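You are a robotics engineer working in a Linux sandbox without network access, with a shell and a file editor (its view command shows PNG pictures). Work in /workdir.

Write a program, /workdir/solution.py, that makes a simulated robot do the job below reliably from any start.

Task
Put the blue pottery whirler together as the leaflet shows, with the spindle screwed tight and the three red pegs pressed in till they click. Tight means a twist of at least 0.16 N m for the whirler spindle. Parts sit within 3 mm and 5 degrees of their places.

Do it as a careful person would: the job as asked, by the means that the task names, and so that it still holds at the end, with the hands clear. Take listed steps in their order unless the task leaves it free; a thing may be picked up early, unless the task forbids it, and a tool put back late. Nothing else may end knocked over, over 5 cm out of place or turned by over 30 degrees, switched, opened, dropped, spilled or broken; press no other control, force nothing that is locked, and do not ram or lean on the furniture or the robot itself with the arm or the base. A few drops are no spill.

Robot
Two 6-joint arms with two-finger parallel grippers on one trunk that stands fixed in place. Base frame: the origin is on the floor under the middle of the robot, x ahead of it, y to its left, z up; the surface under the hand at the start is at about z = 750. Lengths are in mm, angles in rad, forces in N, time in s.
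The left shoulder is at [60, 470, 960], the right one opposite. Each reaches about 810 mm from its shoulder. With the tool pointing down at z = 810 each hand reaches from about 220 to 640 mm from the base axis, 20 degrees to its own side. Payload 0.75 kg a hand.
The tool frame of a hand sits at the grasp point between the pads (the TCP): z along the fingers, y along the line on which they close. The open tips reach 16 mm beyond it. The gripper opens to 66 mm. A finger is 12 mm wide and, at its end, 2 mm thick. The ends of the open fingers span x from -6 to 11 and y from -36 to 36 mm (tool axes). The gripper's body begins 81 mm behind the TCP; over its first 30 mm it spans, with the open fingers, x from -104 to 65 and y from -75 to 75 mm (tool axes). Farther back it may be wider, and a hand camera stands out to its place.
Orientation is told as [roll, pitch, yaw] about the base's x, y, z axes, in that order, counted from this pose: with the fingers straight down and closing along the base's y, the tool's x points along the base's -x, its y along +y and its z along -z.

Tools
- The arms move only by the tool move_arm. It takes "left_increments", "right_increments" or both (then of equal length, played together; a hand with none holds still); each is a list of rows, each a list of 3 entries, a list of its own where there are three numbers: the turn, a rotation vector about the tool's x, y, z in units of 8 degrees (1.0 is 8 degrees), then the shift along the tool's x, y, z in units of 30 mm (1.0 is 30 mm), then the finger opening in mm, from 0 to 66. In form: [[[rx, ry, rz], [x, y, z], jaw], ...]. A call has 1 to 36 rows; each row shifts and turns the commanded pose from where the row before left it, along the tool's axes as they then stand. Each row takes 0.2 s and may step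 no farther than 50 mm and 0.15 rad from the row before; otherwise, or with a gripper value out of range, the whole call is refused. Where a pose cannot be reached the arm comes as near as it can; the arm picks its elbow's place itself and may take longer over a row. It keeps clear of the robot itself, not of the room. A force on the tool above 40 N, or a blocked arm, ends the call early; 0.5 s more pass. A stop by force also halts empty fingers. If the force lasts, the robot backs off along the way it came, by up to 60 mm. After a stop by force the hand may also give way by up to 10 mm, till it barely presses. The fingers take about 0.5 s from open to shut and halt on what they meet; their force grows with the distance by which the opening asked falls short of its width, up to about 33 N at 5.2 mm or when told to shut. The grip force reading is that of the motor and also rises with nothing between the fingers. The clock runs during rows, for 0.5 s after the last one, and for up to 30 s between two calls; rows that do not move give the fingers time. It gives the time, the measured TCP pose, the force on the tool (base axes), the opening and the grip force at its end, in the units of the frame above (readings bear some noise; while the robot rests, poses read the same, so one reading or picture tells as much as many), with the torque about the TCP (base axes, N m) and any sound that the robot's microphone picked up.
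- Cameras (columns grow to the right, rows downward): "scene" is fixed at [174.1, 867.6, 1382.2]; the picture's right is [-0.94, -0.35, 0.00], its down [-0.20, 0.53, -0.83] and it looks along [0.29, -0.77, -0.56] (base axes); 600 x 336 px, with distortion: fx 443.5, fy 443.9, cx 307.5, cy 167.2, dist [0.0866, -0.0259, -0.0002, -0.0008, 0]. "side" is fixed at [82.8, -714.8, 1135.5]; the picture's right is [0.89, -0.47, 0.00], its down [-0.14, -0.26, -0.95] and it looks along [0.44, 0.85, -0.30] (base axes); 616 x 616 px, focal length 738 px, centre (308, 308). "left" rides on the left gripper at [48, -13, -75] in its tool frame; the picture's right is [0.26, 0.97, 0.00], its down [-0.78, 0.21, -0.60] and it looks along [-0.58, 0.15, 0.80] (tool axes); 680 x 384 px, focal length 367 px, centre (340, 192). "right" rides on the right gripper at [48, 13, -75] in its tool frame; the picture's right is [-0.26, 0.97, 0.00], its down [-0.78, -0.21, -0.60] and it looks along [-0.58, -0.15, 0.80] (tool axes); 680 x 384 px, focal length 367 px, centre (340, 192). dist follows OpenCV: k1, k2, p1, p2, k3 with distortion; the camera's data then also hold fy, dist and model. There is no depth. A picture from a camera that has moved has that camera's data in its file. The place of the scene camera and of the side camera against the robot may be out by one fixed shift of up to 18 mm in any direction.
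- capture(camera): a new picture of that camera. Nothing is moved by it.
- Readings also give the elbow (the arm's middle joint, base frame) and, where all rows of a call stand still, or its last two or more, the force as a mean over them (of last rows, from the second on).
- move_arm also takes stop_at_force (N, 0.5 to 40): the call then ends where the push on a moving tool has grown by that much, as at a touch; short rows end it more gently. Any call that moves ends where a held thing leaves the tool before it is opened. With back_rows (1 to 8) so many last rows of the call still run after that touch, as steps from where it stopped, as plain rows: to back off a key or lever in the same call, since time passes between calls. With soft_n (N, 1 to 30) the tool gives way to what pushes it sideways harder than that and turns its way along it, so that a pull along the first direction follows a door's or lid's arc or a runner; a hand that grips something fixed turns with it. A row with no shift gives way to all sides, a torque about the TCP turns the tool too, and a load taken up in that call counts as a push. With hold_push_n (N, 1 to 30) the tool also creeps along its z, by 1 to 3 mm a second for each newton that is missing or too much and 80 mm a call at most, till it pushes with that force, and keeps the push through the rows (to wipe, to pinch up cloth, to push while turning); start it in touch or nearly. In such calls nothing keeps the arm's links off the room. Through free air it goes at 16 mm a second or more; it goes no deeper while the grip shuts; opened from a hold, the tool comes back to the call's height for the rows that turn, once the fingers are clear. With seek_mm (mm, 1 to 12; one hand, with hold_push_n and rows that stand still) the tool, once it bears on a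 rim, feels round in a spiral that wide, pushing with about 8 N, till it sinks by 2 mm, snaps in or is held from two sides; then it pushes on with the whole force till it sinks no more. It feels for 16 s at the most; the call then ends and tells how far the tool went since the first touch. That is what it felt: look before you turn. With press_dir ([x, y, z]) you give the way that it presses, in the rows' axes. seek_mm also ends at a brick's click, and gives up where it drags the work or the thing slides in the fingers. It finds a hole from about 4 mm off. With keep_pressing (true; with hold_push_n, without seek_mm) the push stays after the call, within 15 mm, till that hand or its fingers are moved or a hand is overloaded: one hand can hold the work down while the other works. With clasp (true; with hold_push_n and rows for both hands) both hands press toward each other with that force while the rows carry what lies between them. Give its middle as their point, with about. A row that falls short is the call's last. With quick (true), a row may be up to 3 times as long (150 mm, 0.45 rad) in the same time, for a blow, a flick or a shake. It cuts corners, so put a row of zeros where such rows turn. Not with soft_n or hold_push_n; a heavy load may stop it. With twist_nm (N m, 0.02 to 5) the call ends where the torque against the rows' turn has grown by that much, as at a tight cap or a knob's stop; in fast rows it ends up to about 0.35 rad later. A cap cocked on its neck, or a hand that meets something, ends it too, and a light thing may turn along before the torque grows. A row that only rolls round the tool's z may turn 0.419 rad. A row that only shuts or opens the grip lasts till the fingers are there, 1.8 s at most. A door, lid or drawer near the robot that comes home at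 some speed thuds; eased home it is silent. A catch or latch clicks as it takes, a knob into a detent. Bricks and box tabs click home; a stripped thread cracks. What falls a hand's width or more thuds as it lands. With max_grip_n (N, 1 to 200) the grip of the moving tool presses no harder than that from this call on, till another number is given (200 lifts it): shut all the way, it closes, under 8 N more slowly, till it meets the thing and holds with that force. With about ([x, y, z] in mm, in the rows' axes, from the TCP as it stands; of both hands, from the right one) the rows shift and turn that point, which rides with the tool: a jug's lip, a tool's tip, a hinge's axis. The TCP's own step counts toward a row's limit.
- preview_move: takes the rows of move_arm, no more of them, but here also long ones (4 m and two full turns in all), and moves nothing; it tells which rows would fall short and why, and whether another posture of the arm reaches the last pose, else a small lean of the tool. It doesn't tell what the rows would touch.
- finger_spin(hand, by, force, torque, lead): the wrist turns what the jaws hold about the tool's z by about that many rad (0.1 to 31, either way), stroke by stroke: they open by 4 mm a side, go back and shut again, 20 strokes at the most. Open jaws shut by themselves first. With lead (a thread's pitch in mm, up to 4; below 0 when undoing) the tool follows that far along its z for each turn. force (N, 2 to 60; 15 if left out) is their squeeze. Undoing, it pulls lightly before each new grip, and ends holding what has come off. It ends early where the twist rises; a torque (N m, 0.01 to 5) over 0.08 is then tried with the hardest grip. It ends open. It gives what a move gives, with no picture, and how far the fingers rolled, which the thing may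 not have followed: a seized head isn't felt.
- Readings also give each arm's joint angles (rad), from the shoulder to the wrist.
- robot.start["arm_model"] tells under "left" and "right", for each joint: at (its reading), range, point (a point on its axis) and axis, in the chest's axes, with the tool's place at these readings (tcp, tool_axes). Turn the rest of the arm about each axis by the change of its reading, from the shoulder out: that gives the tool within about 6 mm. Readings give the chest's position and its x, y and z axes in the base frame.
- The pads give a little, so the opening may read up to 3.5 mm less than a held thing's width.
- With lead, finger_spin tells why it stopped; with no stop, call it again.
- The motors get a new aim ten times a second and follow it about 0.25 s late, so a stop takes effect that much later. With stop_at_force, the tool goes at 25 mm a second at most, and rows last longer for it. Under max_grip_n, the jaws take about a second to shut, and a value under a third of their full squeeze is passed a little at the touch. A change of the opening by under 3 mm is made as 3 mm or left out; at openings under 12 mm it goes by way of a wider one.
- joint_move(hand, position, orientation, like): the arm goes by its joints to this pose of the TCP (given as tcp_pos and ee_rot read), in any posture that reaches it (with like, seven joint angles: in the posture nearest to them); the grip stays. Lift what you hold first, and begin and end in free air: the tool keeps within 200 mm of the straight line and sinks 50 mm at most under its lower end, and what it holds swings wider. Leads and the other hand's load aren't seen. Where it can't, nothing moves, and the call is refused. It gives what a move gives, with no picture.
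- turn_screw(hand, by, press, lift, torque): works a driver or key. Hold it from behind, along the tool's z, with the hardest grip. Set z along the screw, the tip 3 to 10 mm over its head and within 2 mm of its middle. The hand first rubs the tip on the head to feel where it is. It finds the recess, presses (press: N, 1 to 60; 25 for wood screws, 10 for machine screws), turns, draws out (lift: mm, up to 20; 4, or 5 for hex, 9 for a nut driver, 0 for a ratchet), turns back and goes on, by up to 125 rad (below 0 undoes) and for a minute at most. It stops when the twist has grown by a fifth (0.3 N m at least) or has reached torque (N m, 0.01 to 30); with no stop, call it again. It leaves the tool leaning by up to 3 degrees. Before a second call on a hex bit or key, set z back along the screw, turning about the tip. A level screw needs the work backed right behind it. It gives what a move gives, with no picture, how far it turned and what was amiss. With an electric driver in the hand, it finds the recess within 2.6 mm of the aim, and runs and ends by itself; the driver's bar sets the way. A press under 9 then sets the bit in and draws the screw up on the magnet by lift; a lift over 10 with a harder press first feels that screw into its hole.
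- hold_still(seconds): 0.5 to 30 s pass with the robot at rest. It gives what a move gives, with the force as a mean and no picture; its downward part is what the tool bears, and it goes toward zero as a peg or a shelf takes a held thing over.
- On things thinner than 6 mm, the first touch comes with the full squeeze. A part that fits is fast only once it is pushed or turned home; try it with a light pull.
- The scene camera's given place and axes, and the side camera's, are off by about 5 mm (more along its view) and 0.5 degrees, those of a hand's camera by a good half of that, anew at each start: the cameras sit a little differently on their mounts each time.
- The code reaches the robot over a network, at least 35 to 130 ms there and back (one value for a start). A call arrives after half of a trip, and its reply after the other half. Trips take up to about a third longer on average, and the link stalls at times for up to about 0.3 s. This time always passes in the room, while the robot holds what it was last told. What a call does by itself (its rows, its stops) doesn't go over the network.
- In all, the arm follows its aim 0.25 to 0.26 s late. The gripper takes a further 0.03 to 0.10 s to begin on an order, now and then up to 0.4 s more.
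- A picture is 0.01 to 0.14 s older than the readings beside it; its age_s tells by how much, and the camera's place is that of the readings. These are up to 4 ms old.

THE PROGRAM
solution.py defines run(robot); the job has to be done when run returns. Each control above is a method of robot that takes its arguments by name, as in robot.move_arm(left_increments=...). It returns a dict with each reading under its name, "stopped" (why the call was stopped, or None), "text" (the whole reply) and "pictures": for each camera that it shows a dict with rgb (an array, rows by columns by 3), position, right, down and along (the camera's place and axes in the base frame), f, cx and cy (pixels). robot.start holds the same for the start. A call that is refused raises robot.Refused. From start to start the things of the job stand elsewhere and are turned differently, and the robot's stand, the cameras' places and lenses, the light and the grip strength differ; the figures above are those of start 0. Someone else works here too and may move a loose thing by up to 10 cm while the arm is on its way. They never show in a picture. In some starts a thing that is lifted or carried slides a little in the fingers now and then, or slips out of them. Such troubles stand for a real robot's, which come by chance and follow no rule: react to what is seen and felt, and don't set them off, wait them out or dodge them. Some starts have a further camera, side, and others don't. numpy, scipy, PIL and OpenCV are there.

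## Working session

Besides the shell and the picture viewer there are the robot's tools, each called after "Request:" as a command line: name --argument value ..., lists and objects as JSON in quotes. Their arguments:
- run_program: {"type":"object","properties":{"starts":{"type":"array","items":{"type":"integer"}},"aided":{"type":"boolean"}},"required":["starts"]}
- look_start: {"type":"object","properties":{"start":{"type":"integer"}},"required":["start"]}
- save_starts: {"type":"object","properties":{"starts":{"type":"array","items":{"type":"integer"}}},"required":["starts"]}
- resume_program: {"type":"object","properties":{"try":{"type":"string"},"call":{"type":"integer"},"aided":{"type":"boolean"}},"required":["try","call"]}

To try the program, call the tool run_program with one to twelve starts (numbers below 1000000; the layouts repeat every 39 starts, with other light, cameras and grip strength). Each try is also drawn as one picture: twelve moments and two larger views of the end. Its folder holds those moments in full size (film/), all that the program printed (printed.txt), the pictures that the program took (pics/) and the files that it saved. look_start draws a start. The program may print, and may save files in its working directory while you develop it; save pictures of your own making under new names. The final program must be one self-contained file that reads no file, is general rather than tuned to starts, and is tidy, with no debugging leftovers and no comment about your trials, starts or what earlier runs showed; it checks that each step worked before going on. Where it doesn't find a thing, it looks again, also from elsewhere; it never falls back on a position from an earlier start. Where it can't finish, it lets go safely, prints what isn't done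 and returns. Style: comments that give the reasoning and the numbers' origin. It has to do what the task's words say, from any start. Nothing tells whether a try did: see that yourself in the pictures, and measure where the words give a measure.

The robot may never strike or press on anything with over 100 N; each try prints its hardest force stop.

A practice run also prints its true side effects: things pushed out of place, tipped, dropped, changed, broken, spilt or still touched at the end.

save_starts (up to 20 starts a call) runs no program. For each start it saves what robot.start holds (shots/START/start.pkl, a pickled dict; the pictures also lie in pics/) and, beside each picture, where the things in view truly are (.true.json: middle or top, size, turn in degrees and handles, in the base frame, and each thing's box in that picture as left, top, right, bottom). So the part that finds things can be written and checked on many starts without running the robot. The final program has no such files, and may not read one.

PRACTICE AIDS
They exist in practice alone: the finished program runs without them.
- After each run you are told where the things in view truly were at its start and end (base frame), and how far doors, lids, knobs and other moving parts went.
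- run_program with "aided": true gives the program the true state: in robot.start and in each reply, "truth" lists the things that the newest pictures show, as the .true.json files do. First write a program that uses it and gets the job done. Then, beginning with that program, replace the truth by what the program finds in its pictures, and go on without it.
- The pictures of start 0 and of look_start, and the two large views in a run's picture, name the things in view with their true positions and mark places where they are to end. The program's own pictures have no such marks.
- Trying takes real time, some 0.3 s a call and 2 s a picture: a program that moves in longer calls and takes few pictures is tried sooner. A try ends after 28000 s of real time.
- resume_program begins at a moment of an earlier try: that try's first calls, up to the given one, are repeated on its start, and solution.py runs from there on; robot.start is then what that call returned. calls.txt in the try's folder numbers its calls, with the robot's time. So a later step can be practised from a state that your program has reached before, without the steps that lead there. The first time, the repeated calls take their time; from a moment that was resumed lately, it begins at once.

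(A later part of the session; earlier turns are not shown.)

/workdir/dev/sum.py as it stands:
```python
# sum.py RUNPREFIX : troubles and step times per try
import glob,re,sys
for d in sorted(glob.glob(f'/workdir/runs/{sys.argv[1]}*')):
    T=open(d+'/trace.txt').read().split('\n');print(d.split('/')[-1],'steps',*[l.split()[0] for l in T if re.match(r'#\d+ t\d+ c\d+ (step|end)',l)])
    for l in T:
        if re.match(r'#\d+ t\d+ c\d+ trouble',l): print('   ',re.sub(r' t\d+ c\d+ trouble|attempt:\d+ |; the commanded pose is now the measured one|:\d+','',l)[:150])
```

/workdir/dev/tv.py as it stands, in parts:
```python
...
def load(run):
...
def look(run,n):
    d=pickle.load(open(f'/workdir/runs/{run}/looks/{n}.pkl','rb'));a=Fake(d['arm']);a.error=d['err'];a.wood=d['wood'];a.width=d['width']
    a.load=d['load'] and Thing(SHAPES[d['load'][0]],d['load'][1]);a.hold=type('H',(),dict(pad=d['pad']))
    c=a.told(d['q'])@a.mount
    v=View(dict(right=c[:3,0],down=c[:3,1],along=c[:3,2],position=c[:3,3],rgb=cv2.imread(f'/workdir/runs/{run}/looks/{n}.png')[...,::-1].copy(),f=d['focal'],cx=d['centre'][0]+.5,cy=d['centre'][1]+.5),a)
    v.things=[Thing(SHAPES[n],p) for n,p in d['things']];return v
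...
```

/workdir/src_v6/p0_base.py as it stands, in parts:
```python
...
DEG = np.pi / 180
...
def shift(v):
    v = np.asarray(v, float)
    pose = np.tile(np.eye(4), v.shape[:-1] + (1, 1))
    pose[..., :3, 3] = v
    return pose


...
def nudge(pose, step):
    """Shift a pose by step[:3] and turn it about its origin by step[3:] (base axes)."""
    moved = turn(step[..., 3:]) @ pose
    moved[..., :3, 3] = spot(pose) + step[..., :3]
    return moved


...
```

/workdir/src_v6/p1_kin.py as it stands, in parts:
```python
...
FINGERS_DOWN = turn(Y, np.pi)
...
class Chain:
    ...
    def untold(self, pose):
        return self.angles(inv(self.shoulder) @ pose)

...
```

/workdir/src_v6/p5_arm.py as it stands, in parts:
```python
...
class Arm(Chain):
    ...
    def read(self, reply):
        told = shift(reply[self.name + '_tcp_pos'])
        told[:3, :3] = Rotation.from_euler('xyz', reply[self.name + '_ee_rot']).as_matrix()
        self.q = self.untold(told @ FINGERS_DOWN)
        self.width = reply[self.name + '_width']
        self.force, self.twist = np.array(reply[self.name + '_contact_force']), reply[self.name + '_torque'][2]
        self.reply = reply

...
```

Request:
run_program --starts '[20,21,22,23]'

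```text
start 20: the program ran to its end; ended at 984 s after 449 calls; force stops 0; side effects: none; picture: runs/038_start20/film.png
truly, at the start (base frame, mm): bearing washer middle [334.0, -122.0, 779.0], turned 90.0 degrees; ball ring middle [409.0, -122.0, 780.0], turned 90.0 degrees; bearing washer middle [484.0, -122.0, 779.0], turned 90.0 degrees; spoked whirler head middle [446.0, 320.0, 770.0], turned -173.0 degrees; whirler spindle middle [300.0, 51.0, 763.0], turned -130.0 degrees; centring peg middle [341.0, 164.0, 758.0], turned -64.0 degrees; centring peg middle [559.0, 57.0, 758.0], turned 112.0 degrees; centring peg middle [550.0, -192.0, 758.0], turned -65.0 degrees; whirler parts board middle [424.0, -92.0, 765.0], turned -90.0 degrees; cast whirler foot middle [460.0, 115.0, 771.0], turned -90.0 degrees
truly, at the end (base frame, mm): bearing washer middle [460.0, 117.0, 811.0], turned 89.0 degrees; ball ring middle [459.0, 117.0, 819.0], turned 8.0 degrees; bearing washer middle [459.0, 117.0, 826.0], turned 34.0 degrees; spoked whirler head middle [459.0, 116.0, 850.0], turned 47.0 degrees; whirler spindle middle [459.0, 117.0, 821.0], turned -88.0 degrees; centring peg middle [418.0, 155.0, 880.0], turned -125.0 degrees; centring peg middle [512.0, 132.0, 880.0], turned -151.0 degrees; centring peg middle [446.0, 62.0, 880.0], turned -87.0 degrees
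Done: spindle screwed tight
Done: first washer
Done: ball ring
Done: second washer
Trouble: the fingers are held up on their way to the peg
Trouble: the fingers are held up on their way to the peg
Done: head
Done: first peg
Done: second peg
Done: third peg

start 21: the program ran to its end; ended at 1021 s after 455 calls; force stops 0; side effects: none; picture: runs/038_start21/film.png
truly, at the start (base frame, mm): bearing washer middle [360.0, -215.0, 779.0], turned 90.0 degrees; ball ring middle [435.0, -215.0, 780.0], turned 90.0 degrees; bearing washer middle [510.0, -215.0, 779.0], turned 90.0 degrees; spoked whirler head middle [511.0, 205.0, 770.0], turned 156.0 degrees; whirler spindle middle [587.0, -276.0, 763.0], turned 68.0 degrees; centring peg middle [348.0, -66.0, 758.0], turned -11.0 degrees; centring peg middle [293.0, -221.0, 758.0], turned 69.0 degrees; centring peg middle [611.0, -194.0, 758.0], turned 64.0 degrees; cast whirler foot middle [460.0, 15.0, 771.0], turned -90.0 degrees; whirler parts board middle [450.0, -185.0, 765.0], turned -90.0 degrees; leaflet middle [763.0, 51.0, 883.0], turned -92.0 degrees
truly, at the end (base frame, mm): bearing washer middle [397.0, 60.0, 826.0], turned -29.0 degrees; ball ring middle [397.0, 61.0, 819.0], turned -22.0 degrees; bearing washer middle [397.0, 60.0, 811.0], turned 104.0 degrees; spoked whirler head middle [396.0, 60.0, 850.0], turned -171.0 degrees; whirler spindle middle [396.0, 60.0, 821.0], turned 153.0 degrees; centring peg middle [439.0, 95.0, 880.0], turned 69.0 degrees; centring peg middle [405.0, 5.0, 880.0], turned -42.0 degrees; centring peg middle [344.0, 80.0, 880.0], turned -143.0 degrees
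Done: spindle screwed tight
Done: first washer
Done: ball ring
Done: second washer
Done: head
Done: first peg
Done: second peg
Done: third peg

start 22: the program ran to its end; ended at 915 s after 440 calls; force stops 0; side effects: none; picture: runs/038_start22/film.png
truly, at the start (base frame, mm): bearing washer middle [360.0, -115.0, 779.0], turned 90.0 degrees; ball ring middle [435.0, -115.0, 780.0], turned 90.0 degrees; bearing washer middle [510.0, -115.0, 779.0], turned 90.0 degrees; spoked whirler head middle [347.0, 348.0, 770.0], turned 95.0 degrees; whirler spindle middle [597.0, 179.0, 763.0], turned -124.0 degrees; centring peg middle [375.0, -169.0, 758.0], turned -3.0 degrees; centring peg middle [477.0, 13.0, 758.0], turned -88.0 degrees; centring peg middle [582.0, 233.0, 758.0], turned -44.0 degrees; whirler parts board middle [450.0, -85.0, 765.0], turned -90.0 degrees; cast whirler foot middle [460.0, 115.0, 771.0], turned -90.0 degrees
truly, at the end (base frame, mm): bearing washer middle [458.0, 116.0, 826.0], turned 110.0 degrees; ball ring middle [458.0, 115.0, 819.0], turned 13.0 degrees; bearing washer middle [458.0, 116.0, 811.0], turned 46.0 degrees; spoked whirler head middle [458.0, 116.0, 850.0], turned -178.0 degrees; whirler spindle middle [458.0, 116.0, 821.0], turned 78.0 degrees; centring peg middle [409.0, 142.0, 880.0], turned -145.0 degrees; centring peg middle [506.0, 146.0, 880.0], turned 75.0 degrees; centring peg middle [460.0, 61.0, 880.0], turned -149.0 degrees
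Done: spindle screwed tight
Done: first washer
Done: ball ring
Done: second washer
Done: head
Done: first peg
Done: second peg
Done: third peg

start 23: the program ran to its end; ended at 978 s after 463 calls; force stops 0; side effects: none; picture: runs/038_start23/film.png
truly, at the start (base frame, mm): bearing washer middle [348.0, -157.0, 779.0], turned 92.0 degrees; ball ring middle [423.0, -154.0, 780.0], turned 92.0 degrees; bearing washer middle [497.0, -152.0, 779.0], turned 92.0 degrees; spoked whirler head middle [351.0, 288.0, 770.0], turned -97.0 degrees; whirler spindle middle [599.0, 82.0, 763.0], turned 150.0 degrees; centring peg middle [604.0, -160.0, 758.0], turned -36.0 degrees; centring peg middle [539.0, 1.0, 758.0], turned 172.0 degrees; centring peg middle [324.0, 48.0, 758.0], turned -137.0 degrees; cast whirler foot middle [460.0, 115.0, 771.0], turned -90.0 degrees; whirler parts board middle [436.0, -124.0, 765.0], turned -88.0 degrees
truly, at the end (base frame, mm): bearing washer middle [460.0, 114.0, 826.0], turned -149.0 degrees; ball ring middle [460.0, 114.0, 819.0], turned -153.0 degrees; bearing washer middle [460.0, 115.0, 811.0], turned -170.0 degrees; spoked whirler head middle [460.0, 115.0, 850.0], turned 171.0 degrees; whirler spindle middle [460.0, 115.0, 821.0], turned -65.0 degrees; centring peg middle [417.0, 150.0, 880.0], turned -160.0 degrees; centring peg middle [451.0, 60.0, 880.0], turned 165.0 degrees; centring peg middle [512.0, 135.0, 880.0], turned 53.0 degrees
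Done: spindle screwed tight
Done: first washer
Done: ball ring
Done: second washer
Trouble: stopped in row 4 (left hand): the held thing left the tool; the commanded pose is now the measured one
Done: head
Done: first peg
Done: second peg
Done: third peg
```

```bash
cd /workdir; python3 dev/sum.py 038; grep -n -B12 -A6 'trouble' runs/038_start20/trace.txt | cut -c1-220
```

```text
038_start20 steps #48 #172 #199 #233 #268 #353 #384 #415 #445 #449
    #278 the fingers are held up on their way to the peg ready_pegs relay take grasp
    #296 the fingers are held up on their way to the peg ready_pegs relay take grasp
038_start21 steps #55 #208 #241 #269 #300 #324 #369 #418 #451 #455
038_start22 steps #49 #173 #201 #235 #264 #345 #375 #405 #436 #440
038_start23 steps #49 #152 #183 #218 #253 #342 #394 #422 #459 #463
    #302 stopped in row 4 (left hand): the held thing left the tool slip_on fetch take line go
181-#261 t606 c131 lower [ 0.11 -0.4   3.09] [-0.7 -1.9  3.3] 36.90 right
182-#262 t606 c131 lower [ 0.16 -0.08  2.38] [-2.8 -4.9  4. ] 36.90 right
183-#263 t607 c131 lower [0.07 0.01 2.3 ] [ -7.3 -10.6   3.8] 36.90 right
184-#264 t608 c131 lower [0.3  0.45 1.26] [1.9 3.  4.8] 36.90 right
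185-#264 t608 c131 left 1.26
186-#265 t610 c131 released [ 0.36 -0.71 -3.57]
187-#268 t613 c131 on shaft 73.00 [washer [450.73 119.16 822.41] z[-0.01 -0.01  1.  ] m0.80 v1.00 t0.86]
188-#268 t613 c131 step <<run_path>.Job object at 0x7feef14ce510>
189-#268 t613 c142 plan <peg [551.68  59.63 758.  ] z[ 0.38 -0.93  0.  ]> 5.35 left H(w16 jaw30 h5 tilt-104 c0.0) P[0. 0. 0.]z[0. 0. 1.] P[329.37 246.94 758.  ]z[0.87 0.5  0.  ]
190-#271 t633 c143 before <peg [551.68  59.63 758.  ] z[ 0.38 -0.93  0.  ]> [peg [552.09  60.27 756.48] z[ 0.38 -0.92  0.  ] m0.75 v1.00 t0.95]
191-#273 t636 c143 near [0.35 0.16 1.01]
192-#278 t640 c143 at [-2.1   1.68 -8.17] [-14.3  13.    1.9]
193:#278 t640 c143 trouble the fingers are held up on their way to the peg attempt:2305 ready_pegs:2046 relay:2030 take:1650 grasp:1636
194-#281 t644 c154 plan <peg [552.09  60.27 756.48] z[ 0.38 -0.92  0.  ]> 6.22 left H(w16 jaw30 h5 tilt104 c0.0) P[0. 0. 0.]z[0. 0. 1.] P[329.37 246.94 758.  ]z[0.87 0.5  0.  ]
195-#283 t663 c154 before <peg [552.09  60.27 756.48] z[ 0.38 -0.92  0.  ]> [peg [551.64  61.02 756.13] z[ 0.38 -0.92  0.  ] m0.93 v1.00 t0.91]
196-#291 t670 c155 near [-0.25  0.65 -0.31]
197-#296 t675 c155 at [-2.26  1.36 -8.03] [-12.5  10.1   1.6]
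198:#296 t675 c155 trouble the fingers are held up on their way to the peg attempt:2305 ready_pegs:2046 relay:2030 take:1650 grasp:1636
199-#299 t679 c166 plan <peg [551.64  61.02 756.13] z[ 0.38 -0.92  0.  ]> 6.83 left H(w16 jaw37 h5 tilt105 c0.9) P[0. 0. 0.]z[0. 0. 1.] P[329.37 246.94 758.  ]z[0.87 0.5  0.  ]
200-#301 t692 c167 before <peg [551.64  61.02 756.13] z[ 0.38 -0.92  0.  ]> [peg [551.52  61.81 756.1 ] z[ 0.39 -0.92  0.01] m0.88 v1.00 t0.93]
201-#307 t698 c167 near [-0.74  0.54 -0.18]
202-#308 t699 c167 at [ 0.43 -0.58 -0.71] [-14.4  13.3   1.6]
203-#309 t701 c167 gripped 14.40 [ 0.21 -0.16 -0.85] [-13.9  12.3   2.2]
204-#310 t703 c167 lifted 14.40 [ 0.2 -0.5 -4.9] [ 0.18 29.07  6.51 -2.7   4.    2.25]
```

Request:
run_program --starts '[24,25,26,27]'

```text
start 24: the program ran to its end; ended at 1039 s after 487 calls; force stops 0; side effects: none; picture: runs/039_start24/film.png
truly, at the start (base frame, mm): bearing washer middle [346.0, -83.0, 779.0], turned 82.0 degrees; ball ring middle [421.0, -94.0, 780.0], turned 82.0 degrees; bearing washer middle [495.0, -105.0, 779.0], turned 82.0 degrees; spoked whirler head middle [423.0, 320.0, 770.0], turned -126.0 degrees; whirler spindle middle [659.0, -173.0, 763.0], turned 152.0 degrees; centring peg middle [566.0, 134.0, 758.0], turned 178.0 degrees; centring peg middle [299.0, 171.0, 758.0], turned -162.0 degrees; centring peg middle [446.0, -159.0, 758.0], turned 3.0 degrees; whirler parts board middle [440.0, -67.0, 765.0], turned -98.0 degrees; cast whirler foot middle [460.0, 115.0, 771.0], turned -90.0 degrees
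truly, at the end (base frame, mm): bearing washer middle [461.0, 117.0, 826.0], turned 104.0 degrees; ball ring middle [461.0, 117.0, 819.0], turned 9.0 degrees; bearing washer middle [461.0, 117.0, 811.0], turned 164.0 degrees; spoked whirler head middle [460.0, 117.0, 850.0], turned -162.0 degrees; whirler spindle middle [461.0, 117.0, 821.0], turned -85.0 degrees; centring peg middle [477.0, 65.0, 880.0], turned 100.0 degrees; centring peg middle [498.0, 159.0, 880.0], turned 44.0 degrees; centring peg middle [406.0, 129.0, 880.0], turned -105.0 degrees
Trouble: stopped in row 4 (right hand): the held thing left the tool; the commanded pose is now the measured one
Done: spindle screwed tight
Done: first washer
Done: ball ring
Done: second washer
Done: head
Done: first peg
Done: second peg
Done: third peg

start 25: the program ran to its end; ended at 943 s after 433 calls; force stops 0; side effects: none; picture: runs/039_start25/film.png
truly, at the start (base frame, mm): bearing washer middle [360.0, -115.0, 779.0], turned 90.0 degrees; ball ring middle [435.0, -115.0, 780.0], turned 90.0 degrees; bearing washer middle [510.0, -115.0, 779.0], turned 90.0 degrees; spoked whirler head middle [487.0, 296.0, 770.0], turned -1.0 degrees; whirler spindle middle [630.0, -115.0, 763.0], turned -142.0 degrees; centring peg middle [277.0, 7.0, 758.0], turned 74.0 degrees; centring peg middle [579.0, 16.0, 758.0], turned 17.0 degrees; centring peg middle [287.0, -127.0, 758.0], turned -141.0 degrees; cast whirler foot middle [460.0, 115.0, 771.0], turned -90.0 degrees; whirler parts board middle [450.0, -85.0, 765.0], turned -90.0 degrees
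truly, at the end (base frame, mm): bearing washer middle [460.0, 115.0, 826.0], turned 113.0 degrees; ball ring middle [460.0, 116.0, 819.0], turned -167.0 degrees; bearing washer middle [460.0, 115.0, 811.0], turned 40.0 degrees; spoked whirler head middle [459.0, 115.0, 850.0], turned -176.0 degrees; whirler spindle middle [460.0, 115.0, 821.0], turned -33.0 degrees; centring peg middle [409.0, 139.0, 880.0], turned -139.0 degrees; centring peg middle [505.0, 146.0, 880.0], turned -150.0 degrees; centring peg middle [463.0, 59.0, 880.0], turned -95.0 degrees
Trouble: the spindle does not lie in the fingers as it should
Trouble: the spindle is not where it was
Trouble: stopped in row 4 (left hand): the held thing left the tool; the commanded pose is now the measured one
Done: spindle screwed tight
Done: first washer
Done: ball ring
Done: second washer
Done: head
Done: first peg
Done: second peg
Done: third peg

start 26: the program ran to its end; ended at 941 s after 442 calls; force stops 0; side effects: none; picture: runs/039_start26/film.png
truly, at the start (base frame, mm): bearing washer middle [326.0, -274.0, 779.0], turned 88.0 degrees; ball ring middle [401.0, -276.0, 780.0], turned 88.0 degrees; bearing washer middle [476.0, -279.0, 779.0], turned 88.0 degrees; spoked whirler head middle [459.0, 155.0, 770.0], turned -101.0 degrees; whirler spindle middle [487.0, -147.0, 763.0], turned -44.0 degrees; centring peg middle [288.0, -135.0, 758.0], turned 69.0 degrees; centring peg middle [275.0, 42.0, 758.0], turned -58.0 degrees; centring peg middle [548.0, -1.0, 758.0], turned -54.0 degrees; cast whirler foot middle [410.0, -35.0, 771.0], turned -90.0 degrees; whirler parts board middle [417.0, -247.0, 765.0], turned -92.0 degrees; leaflet middle [718.0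, -42.0, 883.0], turned -88.0 degrees
truly, at the end (base frame, mm): bearing washer middle [330.0, 12.0, 811.0], turned -2.0 degrees; ball ring middle [330.0, 12.0, 819.0], turned 124.0 degrees; bearing washer middle [330.0, 12.0, 826.0], turned 102.0 degrees; spoked whirler head middle [330.0, 12.0, 850.0], turned -89.0 degrees; whirler spindle middle [331.0, 12.0, 821.0], turned -173.0 degrees; centring peg middle [303.0, -37.0, 880.0], turned -45.0 degrees; centring peg middle [386.0, 13.0, 880.0], turned 44.0 degrees; centring peg middle [302.0, 60.0, 880.0], turned 36.0 degrees; whirler parts board middle [416.0, -247.0, 765.0], turned -92.0 degrees
Done: spindle screwed tight
Done: first washer
Done: ball ring
Done: second washer
Trouble: the peg seems to lie the other way round
Done: head
Done: first peg
Done: second peg
Done: third peg

start 27: the program ran to its end; ended at 946 s after 449 calls; force stops 0; side effects: none; picture: runs/039_start27/film.png
truly, at the start (base frame, mm): bearing washer middle [360.0, -15.0, 779.0], turned 90.0 degrees; ball ring middle [435.0, -15.0, 780.0], turned 90.0 degrees; bearing washer middle [510.0, -15.0, 779.0], turned 90.0 degrees; spoked whirler head middle [518.0, 413.0, 770.0], turned 158.0 degrees; whirler spindle middle [512.0, -86.0, 763.0], turned 158.0 degrees; centring peg middle [363.0, 102.0, 758.0], turned -1.0 degrees; centring peg middle [607.0, 143.0, 758.0], turned 129.0 degrees; centring peg middle [326.0, 264.0, 758.0], turned 25.0 degrees; whirler parts board middle [450.0, 15.0, 765.0], turned -90.0 degrees; cast whirler foot middle [460.0, 215.0, 771.0], turned -90.0 degrees
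truly, at the end (base frame, mm): bearing washer middle [457.0, 216.0, 826.0], turned 114.0 degrees; ball ring middle [457.0, 216.0, 819.0], turned 110.0 degrees; bearing washer middle [458.0, 216.0, 811.0], turned -122.0 degrees; spoked whirler head middle [457.0, 216.0, 850.0], turned 93.0 degrees; whirler spindle middle [458.0, 216.0, 821.0], turned 102.0 degrees; centring peg middle [401.0, 213.0, 880.0], turned -130.0 degrees; centring peg middle [487.0, 169.0, 880.0], turned -92.0 degrees; centring peg middle [483.0, 266.0, 880.0], turned 81.0 degrees; cast whirler foot middle [458.0, 216.0, 771.0], turned -91.0 degrees
Done: spindle screwed tight
Done: first washer
Done: ball ring
Done: second washer
Done: head
Done: first peg
Trouble: the peg stands beside its hole
Done: second peg
Done: third peg
```

```bash
cd /workdir; python3 dev/sum.py 039; cat dev/lg.py; python3 dev/lg.py 038_start20 271 271 310; ls runs/038_start20/film
```

```text
039_start24 steps #62 #233 #262 #296 #321 #368 #414 #447 #483 #487
    #71 stopped in row 4 (right hand): the held thing left the tool mount_spindle stand_spindle fetch take line go
039_start25 steps #44 #189 #228 #253 #275 #300 #341 #376 #429 #433
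    #56 the spindle does not lie in the fingers as it should mount_spindle stand_spindle insert see_load
    #70 the spindle is not where it was mount_spindle stand_spindle fetch take grasp
    #86 stopped in row 4 (left hand): the held thing left the tool mount_spindle stand_spindle fetch take line go
039_start26 steps #46 #206 #246 #277 #300 #342 #376 #406 #438 #442
    #302 the peg seems to lie the other way round ready_pegs relay take grasp
039_start27 steps #46 #166 #198 #229 #258 #315 #343 #415 #445 #449
    #373 the peg stands beside its hole press_in press
# lg.py RUN lookN from to : joints, true-ish tool place, force and nearest things per call
exec(open('/workdir/dev/tv.py').read())
run=sys.argv[1];L=pickle.load(open(f'/workdir/runs/{run}/log.pkl','rb'));v=look(run,int(sys.argv[2]));a=v.arm;h=a.name
for n,k,arg,out in L:
    if int(sys.argv[3])<=n<=int(sys.argv[4]):
        told=shift(out[h+'_tcp_pos']);told[:3,:3]=Rotation.from_euler('xyz',out[h+'_ee_rot']).as_matrix();q=a.untold(told@FINGERS_DOWN);T=a.tool(q)
        P=carry(T,np.r_[BODY,both_fingers(FINGER,out[h+'_width']).reshape(-1,3)]);d=[(float(t.distance(P).min().round(1)),t.shape.name,carry(inv(T),P)[t.distance(P).argmin()].round().tolist()) for t in v.things]
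        print(n,q,spot(T).round(1),out[h+'_contact_force'],out[h+'_width'],*sorted(d,key=lambda x:x[0])[0],'minx',P[:,0].min().round(),out['stopped'] or '')
print(T[:3,:3].T.ravel())
272 [0.69 1.08 0.72 0.05 1.03 2.63] [547.7  64.1 784.5] [0.7, -2.4, 2.2] 29.6 10.0 peg [-3.0, 15.0, 16.0] minx 452.0 
273 [0.69 1.09 0.73 0.06 1.01 2.63] [548.2  63.1 780.7] [6.7, -5.7, 0.3] 29.6 8.2 peg [-3.0, -15.0, 16.0] minx 452.0 
274 [0.69 1.13 0.68 0.05 1.02 2.63] [550.9  62.1 769.8] [-14.5, 12.3, 2.3] 29.6 5.7 peg [8.0, 15.0, 16.0] minx 455.0 
275 [0.69 1.13 0.69 0.05 1.01 2.63] [550.8  61.7 766.1] [12.5, -10.1, 1.6] 29.6 6.5 peg [9.0, 15.0, 13.0] minx 455.0 
276 [0.69 1.12 0.68 0.06 1.02 2.62] [551.8  59.  773.4] [-13.5, 9.7, 1.7] 29.6 5.7 peg [3.0, 15.0, 16.0] minx 456.0 
277 [0.69 1.13 0.7  0.05 1.   2.62] [551.2  61.1 766.2] [12.9, -9.6, 1.2] 30.0 6.5 peg [9.0, 15.0, 13.0] minx 455.0 
278 [0.69 1.12 0.68 0.06 1.02 2.62] [552.9  58.9 776.3] [-14.3, 13.0, 1.9] 29.6 4.4 peg [-2.0, 15.0, 16.0] minx 456.0 
279 [0.69 1.12 0.68 0.06 1.02 2.62] [553.   58.9 776.4] [-15.0, 11.6, 2.5] 29.6 4.4 peg [-2.0, 15.0, 16.0] minx 456.0 
280 [0.68 1.02 0.77 0.06 1.03 2.62] [545.   68.1 803.8] [15.7, -12.0, -2.8] 29.6 24.9 peg [-2.0, 15.0, 16.0] minx 449.0 
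281 [0.68 1.02 0.78 0.06 1.03 2.62] [544.9  68.6 803.7] [10.6, -7.9, -3.1] 29.6 24.7 peg [-2.0, 15.0, 16.0] minx 449.0 
282 [ 0.68  0.9   0.91  0.05  1.02 -0.52] [535.9  81.7 833.7] [3.4, -2.7, 2.5] 65.7 24.1 spindle [32.0, -67.0, -53.0] minx 440.0 
284 [ 0.69  1.1   0.68  0.05  1.04 -0.51] [550.7  59.6 788.9] [-14.0, 12.3, 1.6] 29.6 10.6 peg [8.0, -15.0, 16.0] minx 454.0 
285 [ 0.69  1.1   0.7   0.05  1.02 -0.51] [549.5  59.1 780.7] [10.6, -8.0, -0.7] 29.6 7.5 peg [8.0, 15.0, 16.0] minx 453.0 
286 [ 0.69  1.1   0.69  0.05  1.03 -0.51] [550.8  58.5 787. ] [-10.9, 8.2, 0.1] 29.6 9.7 peg [8.0, -15.0, 16.0] minx 454.0 
287 [ 0.69  1.1   0.71  0.05  1.02 -0.51] [548.6  60.4 777.6] [10.8, -8.1, -1.5] 29.6 6.2 peg [8.0, 15.0, 16.0] minx 452.0 
288 [ 0.69  1.1   0.7   0.05  1.02 -0.51] [550.4  59.4 784.5] [-2.4, 1.9, -0.7] 29.6 8.4 peg [8.0, -15.0, 16.0] minx 454.0 
289 [ 0.69  1.1   0.71  0.05  1.01 -0.51] [548.   60.8 776.6] [3.7, -3.6, -1.7] 29.6 5.5 peg [8.0, 15.0, 16.0] minx 452.0 
290 [ 0.69  1.1   0.69  0.05  1.03 -0.51] [549.8  59.3 784.6] [-8.8, 6.3, -0.8] 29.6 9.1 peg [8.0, -15.0, 16.0] minx 453.0 
291 [ 0.69  1.1   0.69  0.05  1.03 -0.51] [550.1  58.7 783. ] [8.5, -8.2, -0.4] 29.6 8.4 peg [8.0, -15.0, 16.0] minx 454.0 
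292 [ 0.69  1.14  0.64  0.05  1.04 -0.51] [553.   57.6 773. ] [-15.3, 12.8, 2.3] 29.6 5.0 peg [-2.0, -15.0, 16.0] minx 456.0 
293 [ 0.69  1.15  0.65  0.05  1.02 -0.52] [551.9  57.2 767.6] [12.0, -9.3, 0.0] 29.6 7.0 peg [-3.0, -15.0, 13.0] minx 456.0 
294 [ 0.69  1.14  0.64  0.05  1.03 -0.51] [554.   56.  773.7] [4.1, -3.3, -1.1] 29.6 4.6 peg [-2.0, -15.0, 16.0] minx 457.0 
295 [ 0.69  1.14  0.67  0.05  1.01 -0.51] [552.3  57.3 767.6] [13.0, -10.7, -1.1] 29.6 6.6 peg [-3.0, -15.0, 13.0] minx 456.0 
296 [ 0.69  1.14  0.65  0.06  1.03 -0.52] [554.4  55.4 777.2] [-12.5, 10.1, 1.6] 29.6 4.3 peg [8.0, -15.0, 16.0] minx 457.0 
297 [ 0.69  1.13  0.64  0.06  1.03 -0.52] [554.7  55.  778.5] [-12.9, 10.3, 0.8] 29.6 4.3 peg [8.0, -15.0, 16.0] minx 458.0 
298 [ 0.69  1.02  0.76  0.06  1.03 -0.52] [547.1  63.2 809.7] [15.7, -12.9, -3.4] 29.6 23.9 spindle [65.0, -32.0, -74.0] minx 450.0 
299 [ 0.69  1.02  0.77  0.06  1.03 -0.52] [546.9  63.5 809.4] [15.0, -12.7, -3.0] 29.6 23.9 spindle [65.0, -32.0, -74.0] minx 450.0 
300 [ 0.68  0.88  0.94  0.06  0.99 -0.2 ] [533.5  79.9 838.3] [1.8, -2.5, 3.0] 65.7 25.9 spindle [23.0, -37.0, -34.0] minx 441.0 
302 [ 0.68  1.08  0.72  0.06  1.03 -0.19] [550.6  63.8 787.1] [-12.7, 11.8, 2.1] 36.9 12.5 peg [8.0, 18.0, 16.0] minx 459.0 
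303 [ 0.68  1.09  0.72  0.06  1.01 -0.2 ] [552.2  60.6 784.4] [7.4, -6.2, 0.1] 36.9 10.7 peg [-2.0, -18.0, 16.0] minx 459.0 
304 [ 0.68  1.09  0.72  0.07  1.01 -0.2 ] [550.8  59.5 784.2] [2.4, -2.6, 0.5] 36.9 9.6 peg [8.0, 18.0, 16.0] minx 458.0 
305 [ 0.68  1.09  0.73  0.07  1.   -0.2 ] [549.3  61.8 779.9] [4.0, -3.2, -1.1] 36.9 7.6 peg [8.0, 18.0, 16.0] minx 457.0 
306 [ 0.68  1.09  0.72  0.06  1.01 -0.2 ] [551.5  60.5 785.8] [-4.5, 3.1, 0.0] 36.9 11.6 peg [8.0, 18.0, 16.0] minx 459.0 
307 [ 0.68  1.09  0.72  0.07  1.   -0.2 ] [551.2  60.4 782.8] [7.5, -6.9, -0.3] 36.9 9.8 peg [8.0, 18.0, 16.0] minx 459.0 
308 [ 0.69  1.13  0.69  0.06  1.   -0.19] [552.4  58.5 769.9] [-14.4, 13.3, 1.6] 36.9 7.4 peg [-3.0, -19.0, 13.0] minx 460.0 
309 [ 0.69  1.14  0.67  0.06  1.01 -0.19] [552.7  58.1 770. ] [-13.9, 12.3, 2.2] 14.4 -3.4 peg [-3.0, -7.0, 13.0] minx 460.0 
310 [ 0.69  1.07  0.63  0.05  1.12 -0.18] [552.4  59.2 820.6] [0.2, -0.5, -4.9] 14.4 25.1 foot [11.0, -16.0, 0.0] minx 460.0 
[-0.63  0.73 -0.27  0.75  0.66 -0.    0.17 -0.2  -0.96]
00_0s.png
01_34s.png
02_74s.png
03_111s.png
04_154s.png
05_240s.png
06_301s.png
07_395s.png
08_498s.png
09_663s.png
10_827s.png
11_984s.png
```

```bash
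cd /workdir && cat dev/tv.py | head -40; cat > dev/jt.py <<'E'
# jt.py RUN lookN from to : commanded joint change vs achieved (mrad)
exec(open('/workdir/dev/tv.py').read())
run=sys.argv[1];L=pickle.load(open(f'/workdir/runs/{run}/log.pkl','rb'));v=look(run,int(sys.argv[2]));a=v.arm;h=a.name
cmd=None;q0=None
for n,k,arg,out in L:
    told=shift(out[h+'_tcp_pos']);told[:3,:3]=Rotation.from_euler('xyz',out[h+'_ee_rot']).as_matrix();q=a.untold(told@FINGERS_DOWN)
    old=cmd
    if k=='joint_move' and arg['hand']==h:
        cmd=shift(arg['position']);cmd[:3,:3]=Rotation.from_euler('xyz',arg['orientation']).as_matrix();cmd=cmd@FINGERS_DOWN
    elif h+'_increments' in arg and cmd is not None:
        for r,t,_ in arg[h+'_increments']: cmd=cmd@nudge(np.eye(4),np.r_[np.array(t)*30,np.array(r)*8*DEG])
        if out['stopped']: cmd=told@FINGERS_DOWN
    if int(sys.argv[3])<=n<=int(sys.argv[4]) and old is not None:
        f=lambda x:' '.join(f'{y*1000:6.1f}' for y in x[[0,1,2,4]])
        print(n,len(arg.get(h+'_increments',[])),f'elbow {q[2]:.2f} daim',f(a.untold(cmd)-a.untold(old)),'| dq',f(q-q0),'| aim-q',f(a.untold(cmd)-q))
    q0=q
E
python3 dev/jt.py 038_start20 271 271 310
```

```text
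# offline helpers: load library, posed views of run 004
import glob,pickle,time,json,sys
exec(''.join(open(f).read() for f in sorted(glob.glob('/workdir/src/p?_*.py'))))
np.set_printoptions(precision=2,suppress=True,linewidth=220)
class Fake(Chain):
    width=66.;load=None
    def __init__(s,n): Chain.__init__(s,n);s.name=n
def draw(view,items,scale=1):
    im=view.rgb[...,::-1].copy();im[view.free==0]=im[view.free==0]//2+[60,0,0]
    im=cv2.resize(im,None,fx=scale,fy=scale,interpolation=cv2.INTER_CUBIC)
    for shape,pose,txt in items:
        uv=(view.project(carry(pose,shape.seen(pose,view.eye)[0]))+.5)*scale-.5
        for u in np.clip(uv,-99,9999): cv2.circle(im,(int(u[0]*4),int(u[1]*4)),2,(0,255,0),-1,cv2.LINE_AA,2)
        c=np.clip(uv.mean(0),-99,9999);cv2.putText(im,txt,(int(c[0])-20,int(c[1])-15),0,0.45,(255,0,255),1)
    return im
def sheet(ims,cols,out='/tmp/a.png',scale=1):
    ims=list(ims)
    while len(ims)%cols: ims.append(ims[0]*0)
    cv2.imwrite(out,cv2.resize(np.vstack([np.hstack(ims[i:i+cols]) for i in range(0,len(ims),cols)]),None,fx=scale,fy=scale,interpolation=cv2.INTER_AREA))
def run_pics(run,hands=('left','right')):
    out=[]
    for f in sorted(glob.glob(f'/workdir/runs/{run}/pics/*.json')):
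        h=f[:-5].split('_')[-1]
        if h in hands:
            p=json.load(open(f));p=p.get('camera',p) if 'position' not in p else p
            p={k:np.array(v) if isinstance(v,list) else v for k,v in p.items()};p['rgb']=cv2.imread(f[:-4]+'png')[...,::-1].copy();p['file']=f
            out.append((h,p))
    return out
def load(run):
    d=pickle.load(open(f'/workdir/runs/{run}/views.pkl','rb'));A={}
    for n,err,w in zip(('left','right'),d['err'],d['wood']): A[n]=Fake(n);A[n].error=err;A[n].wood=w
    V=[]
    for n,q,width,png in d['views']:
        a=A[n];a.width=width;c=a.told(q)@a.mount
        V.append(View(dict(right=c[:3,0],down=c[:3,1],along=c[:3,2],position=c[:3,3],rgb=cv2.imdecode(png,1),f=367.4,cx=340,cy=192),a))
    for a in A.values(): a.wood=np.median(np.hstack([v.wood() for v in V if v.arm is a]),1)
    return A,V,d['foot']
def truth(run):
    i=int(run.split('start')[1])%39;T={}
    for f in glob.glob(f'/workdir/shots/{i}/pics/*.true.json'):
272 4 elbow 0.72 daim  -20.5   71.5   61.1 -112.9 | dq  -13.9   77.9   25.6  -97.5 | aim-q   -4.5  -12.9    5.1   -7.2
273 1 elbow 0.73 daim    3.8   -8.3    5.5  -17.0 | dq    0.1    2.4    9.9  -21.0 | aim-q   -0.7  -23.5    0.8   -3.1
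274 2 elbow 0.68 daim    6.9   57.9  -74.8   15.3 | dq    0.2   42.2  -48.5   12.3 | aim-q    6.0   -7.8  -25.5   -0.1
275 1 elbow 0.69 daim   -6.7  -14.3   32.4  -17.2 | dq   -0.3    1.1   11.3  -17.7 | aim-q   -0.3  -23.2   -4.4    0.3
276 1 elbow 0.68 daim   -0.3    1.1  -24.5    7.3 | dq    0.4   -4.6  -13.9   11.1 | aim-q   -1.1  -17.4  -15.0   -3.4
277 1 elbow 0.70 daim    0.4   -4.6   32.0  -13.9 | dq   -0.3    2.5   19.0  -19.8 | aim-q   -0.4  -24.6   -2.0    2.5
278 1 elbow 0.68 daim   -0.3    2.5  -27.5    9.9 | dq    0.4   -7.3  -18.7   19.0 | aim-q   -1.1  -14.8  -10.7   -6.7
279 2 elbow 0.68 daim    0.0    0.0    0.0    0.0 | dq   -0.1    0.4   -1.1    0.7 | aim-q   -1.0  -15.1   -9.6   -7.4
280 5 elbow 0.77 daim   -6.5 -125.2  107.7   18.6 | dq   -3.6  -96.4   95.8   17.3 | aim-q   -3.9  -43.9    2.2   -6.1
281 0 elbow 0.78 daim    0.0    0.0    0.0    0.0 | dq    0.0   -3.2    6.7   -4.6 | aim-q   -3.9  -40.7   -4.5   -1.6
282 32 elbow 0.91 daim   -6.4  -91.4  135.3  -14.6 | dq   -5.1 -118.7  129.8  -11.8 | aim-q   -5.2  -13.4    1.1   -4.3
284 4 elbow 0.68 daim   21.9  192.6 -239.5   23.9 | dq   12.5  193.7 -227.2   25.8 | aim-q    4.2  -14.5  -11.3   -6.3
285 1 elbow 0.70 daim   -4.6  -12.1   36.5  -25.7 | dq    0.4    7.1   13.9  -21.6 | aim-q   -0.7  -33.8   11.3  -10.4
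286 1 elbow 0.69 daim    0.4    4.4  -32.5   14.6 | dq   -0.2   -4.5  -11.6   12.1 | aim-q   -0.2  -24.8   -9.6   -8.0
287 1 elbow 0.71 daim   -0.2   -2.8   32.3  -12.9 | dq    0.1    4.2   22.0  -18.4 | aim-q   -0.4  -31.8    0.7   -2.5
288 1 elbow 0.70 daim    0.1    2.6  -31.1   13.2 | dq   -0.0   -6.1   -9.7    8.3 | aim-q   -0.3  -23.1  -20.7    2.5
289 1 elbow 0.71 daim   -0.0   -3.8   29.4  -12.9 | dq   -0.5    5.8   13.7   -9.7 | aim-q    0.1  -32.7   -5.0   -0.7
290 1 elbow 0.69 daim   -0.5    3.6  -34.3   16.8 | dq    0.5   -4.4  -17.6   15.8 | aim-q   -0.8  -24.7  -21.6    0.3
291 1 elbow 0.69 daim    0.5   -2.7   26.6  -11.8 | dq   -0.6    4.1   -2.3   -3.4 | aim-q    0.3  -31.5    7.3   -8.1
292 2 elbow 0.64 daim    5.4   63.9  -81.0   20.5 | dq    0.6   41.4  -50.2   12.9 | aim-q    5.1   -9.0  -23.5   -0.5
293 1 elbow 0.65 daim   -5.4  -20.0   40.6  -23.9 | dq   -0.1    4.0   10.5  -15.0 | aim-q   -0.3  -33.0    6.6   -9.4
294 1 elbow 0.64 daim   -0.1    4.0  -29.9   12.0 | dq   -0.2   -5.6   -7.7    3.4 | aim-q   -0.1  -23.4  -15.6   -0.7
295 1 elbow 0.67 daim   -0.2   -5.6   33.4  -15.0 | dq   -0.5   -0.6   21.3  -17.0 | aim-q    0.1  -28.4   -3.5    1.3
296 1 elbow 0.65 daim   -0.5   -0.6  -19.9    3.4 | dq   -0.4   -5.2  -20.5   17.9 | aim-q    0.1  -23.8   -2.9  -13.2
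297 2 elbow 0.64 daim   -0.0   -0.0    0.0   -0.0 | dq   -0.2   -0.8   -2.8    1.9 | aim-q    0.3  -23.0   -0.1  -15.2
298 5 elbow 0.76 daim   -7.5 -129.3  109.3   18.8 | dq   -1.5 -112.9  118.7   -2.6 | aim-q   -5.8  -39.4   -9.5    6.2
299 0 elbow 0.77 daim    0.0    0.0    0.0    0.0 | dq   -0.8   -1.7    4.2   -2.8 | aim-q   -5.0  -37.7  -13.7    9.0
300 5 elbow 0.94 daim   -8.6 -111.7  187.8  -41.9 | dq   -8.1 -141.4  176.8  -32.4 | aim-q   -5.5   -7.9   -2.7   -0.5
302 3 elbow 0.72 daim   15.7  200.9 -244.1   32.4 | dq    3.1  203.2 -225.8   33.3 | aim-q    7.1  -10.2  -21.0   -1.5
303 1 elbow 0.72 daim   -6.6  -14.4   36.0  -34.3 | dq    1.6    6.6   -1.1  -21.4 | aim-q   -1.2  -31.2   16.1  -14.5
304 1 elbow 0.72 daim    1.0    4.1   -7.3    9.0 | dq   -0.2   -0.2    1.1    1.0 | aim-q   -0.0  -26.9    7.7   -6.4
305 1 elbow 0.73 daim   -0.2   -0.2    1.9    1.0 | dq   -0.3   -0.0   13.1   -4.7 | aim-q    0.1  -27.1   -3.5   -0.7
306 1 elbow 0.72 daim   -0.3   -0.0  -24.1    5.2 | dq    0.8   -2.4  -14.3    8.7 | aim-q   -0.9  -24.7  -13.3   -4.2
307 1 elbow 0.72 daim    0.8   -1.5   25.7  -12.3 | dq   -0.6    4.1    2.0   -5.5 | aim-q    0.4  -30.3   10.5  -11.0
308 3 elbow 0.69 daim    7.6   65.2  -81.0   24.7 | dq    3.3   36.4  -29.3   -5.5 | aim-q    4.7   -1.6  -41.2   19.2
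309 4 elbow 0.67 daim   -0.0   -0.0    0.0   -0.0 | dq    0.1    8.6  -18.5   14.1 | aim-q    4.7  -10.2  -22.7    5.1
310 5 elbow 0.63 daim   -4.1 -102.8  -34.9  106.8 | dq    0.7  -68.0  -36.4  108.8 | aim-q   -0.1  -44.9  -21.2    3.0
```

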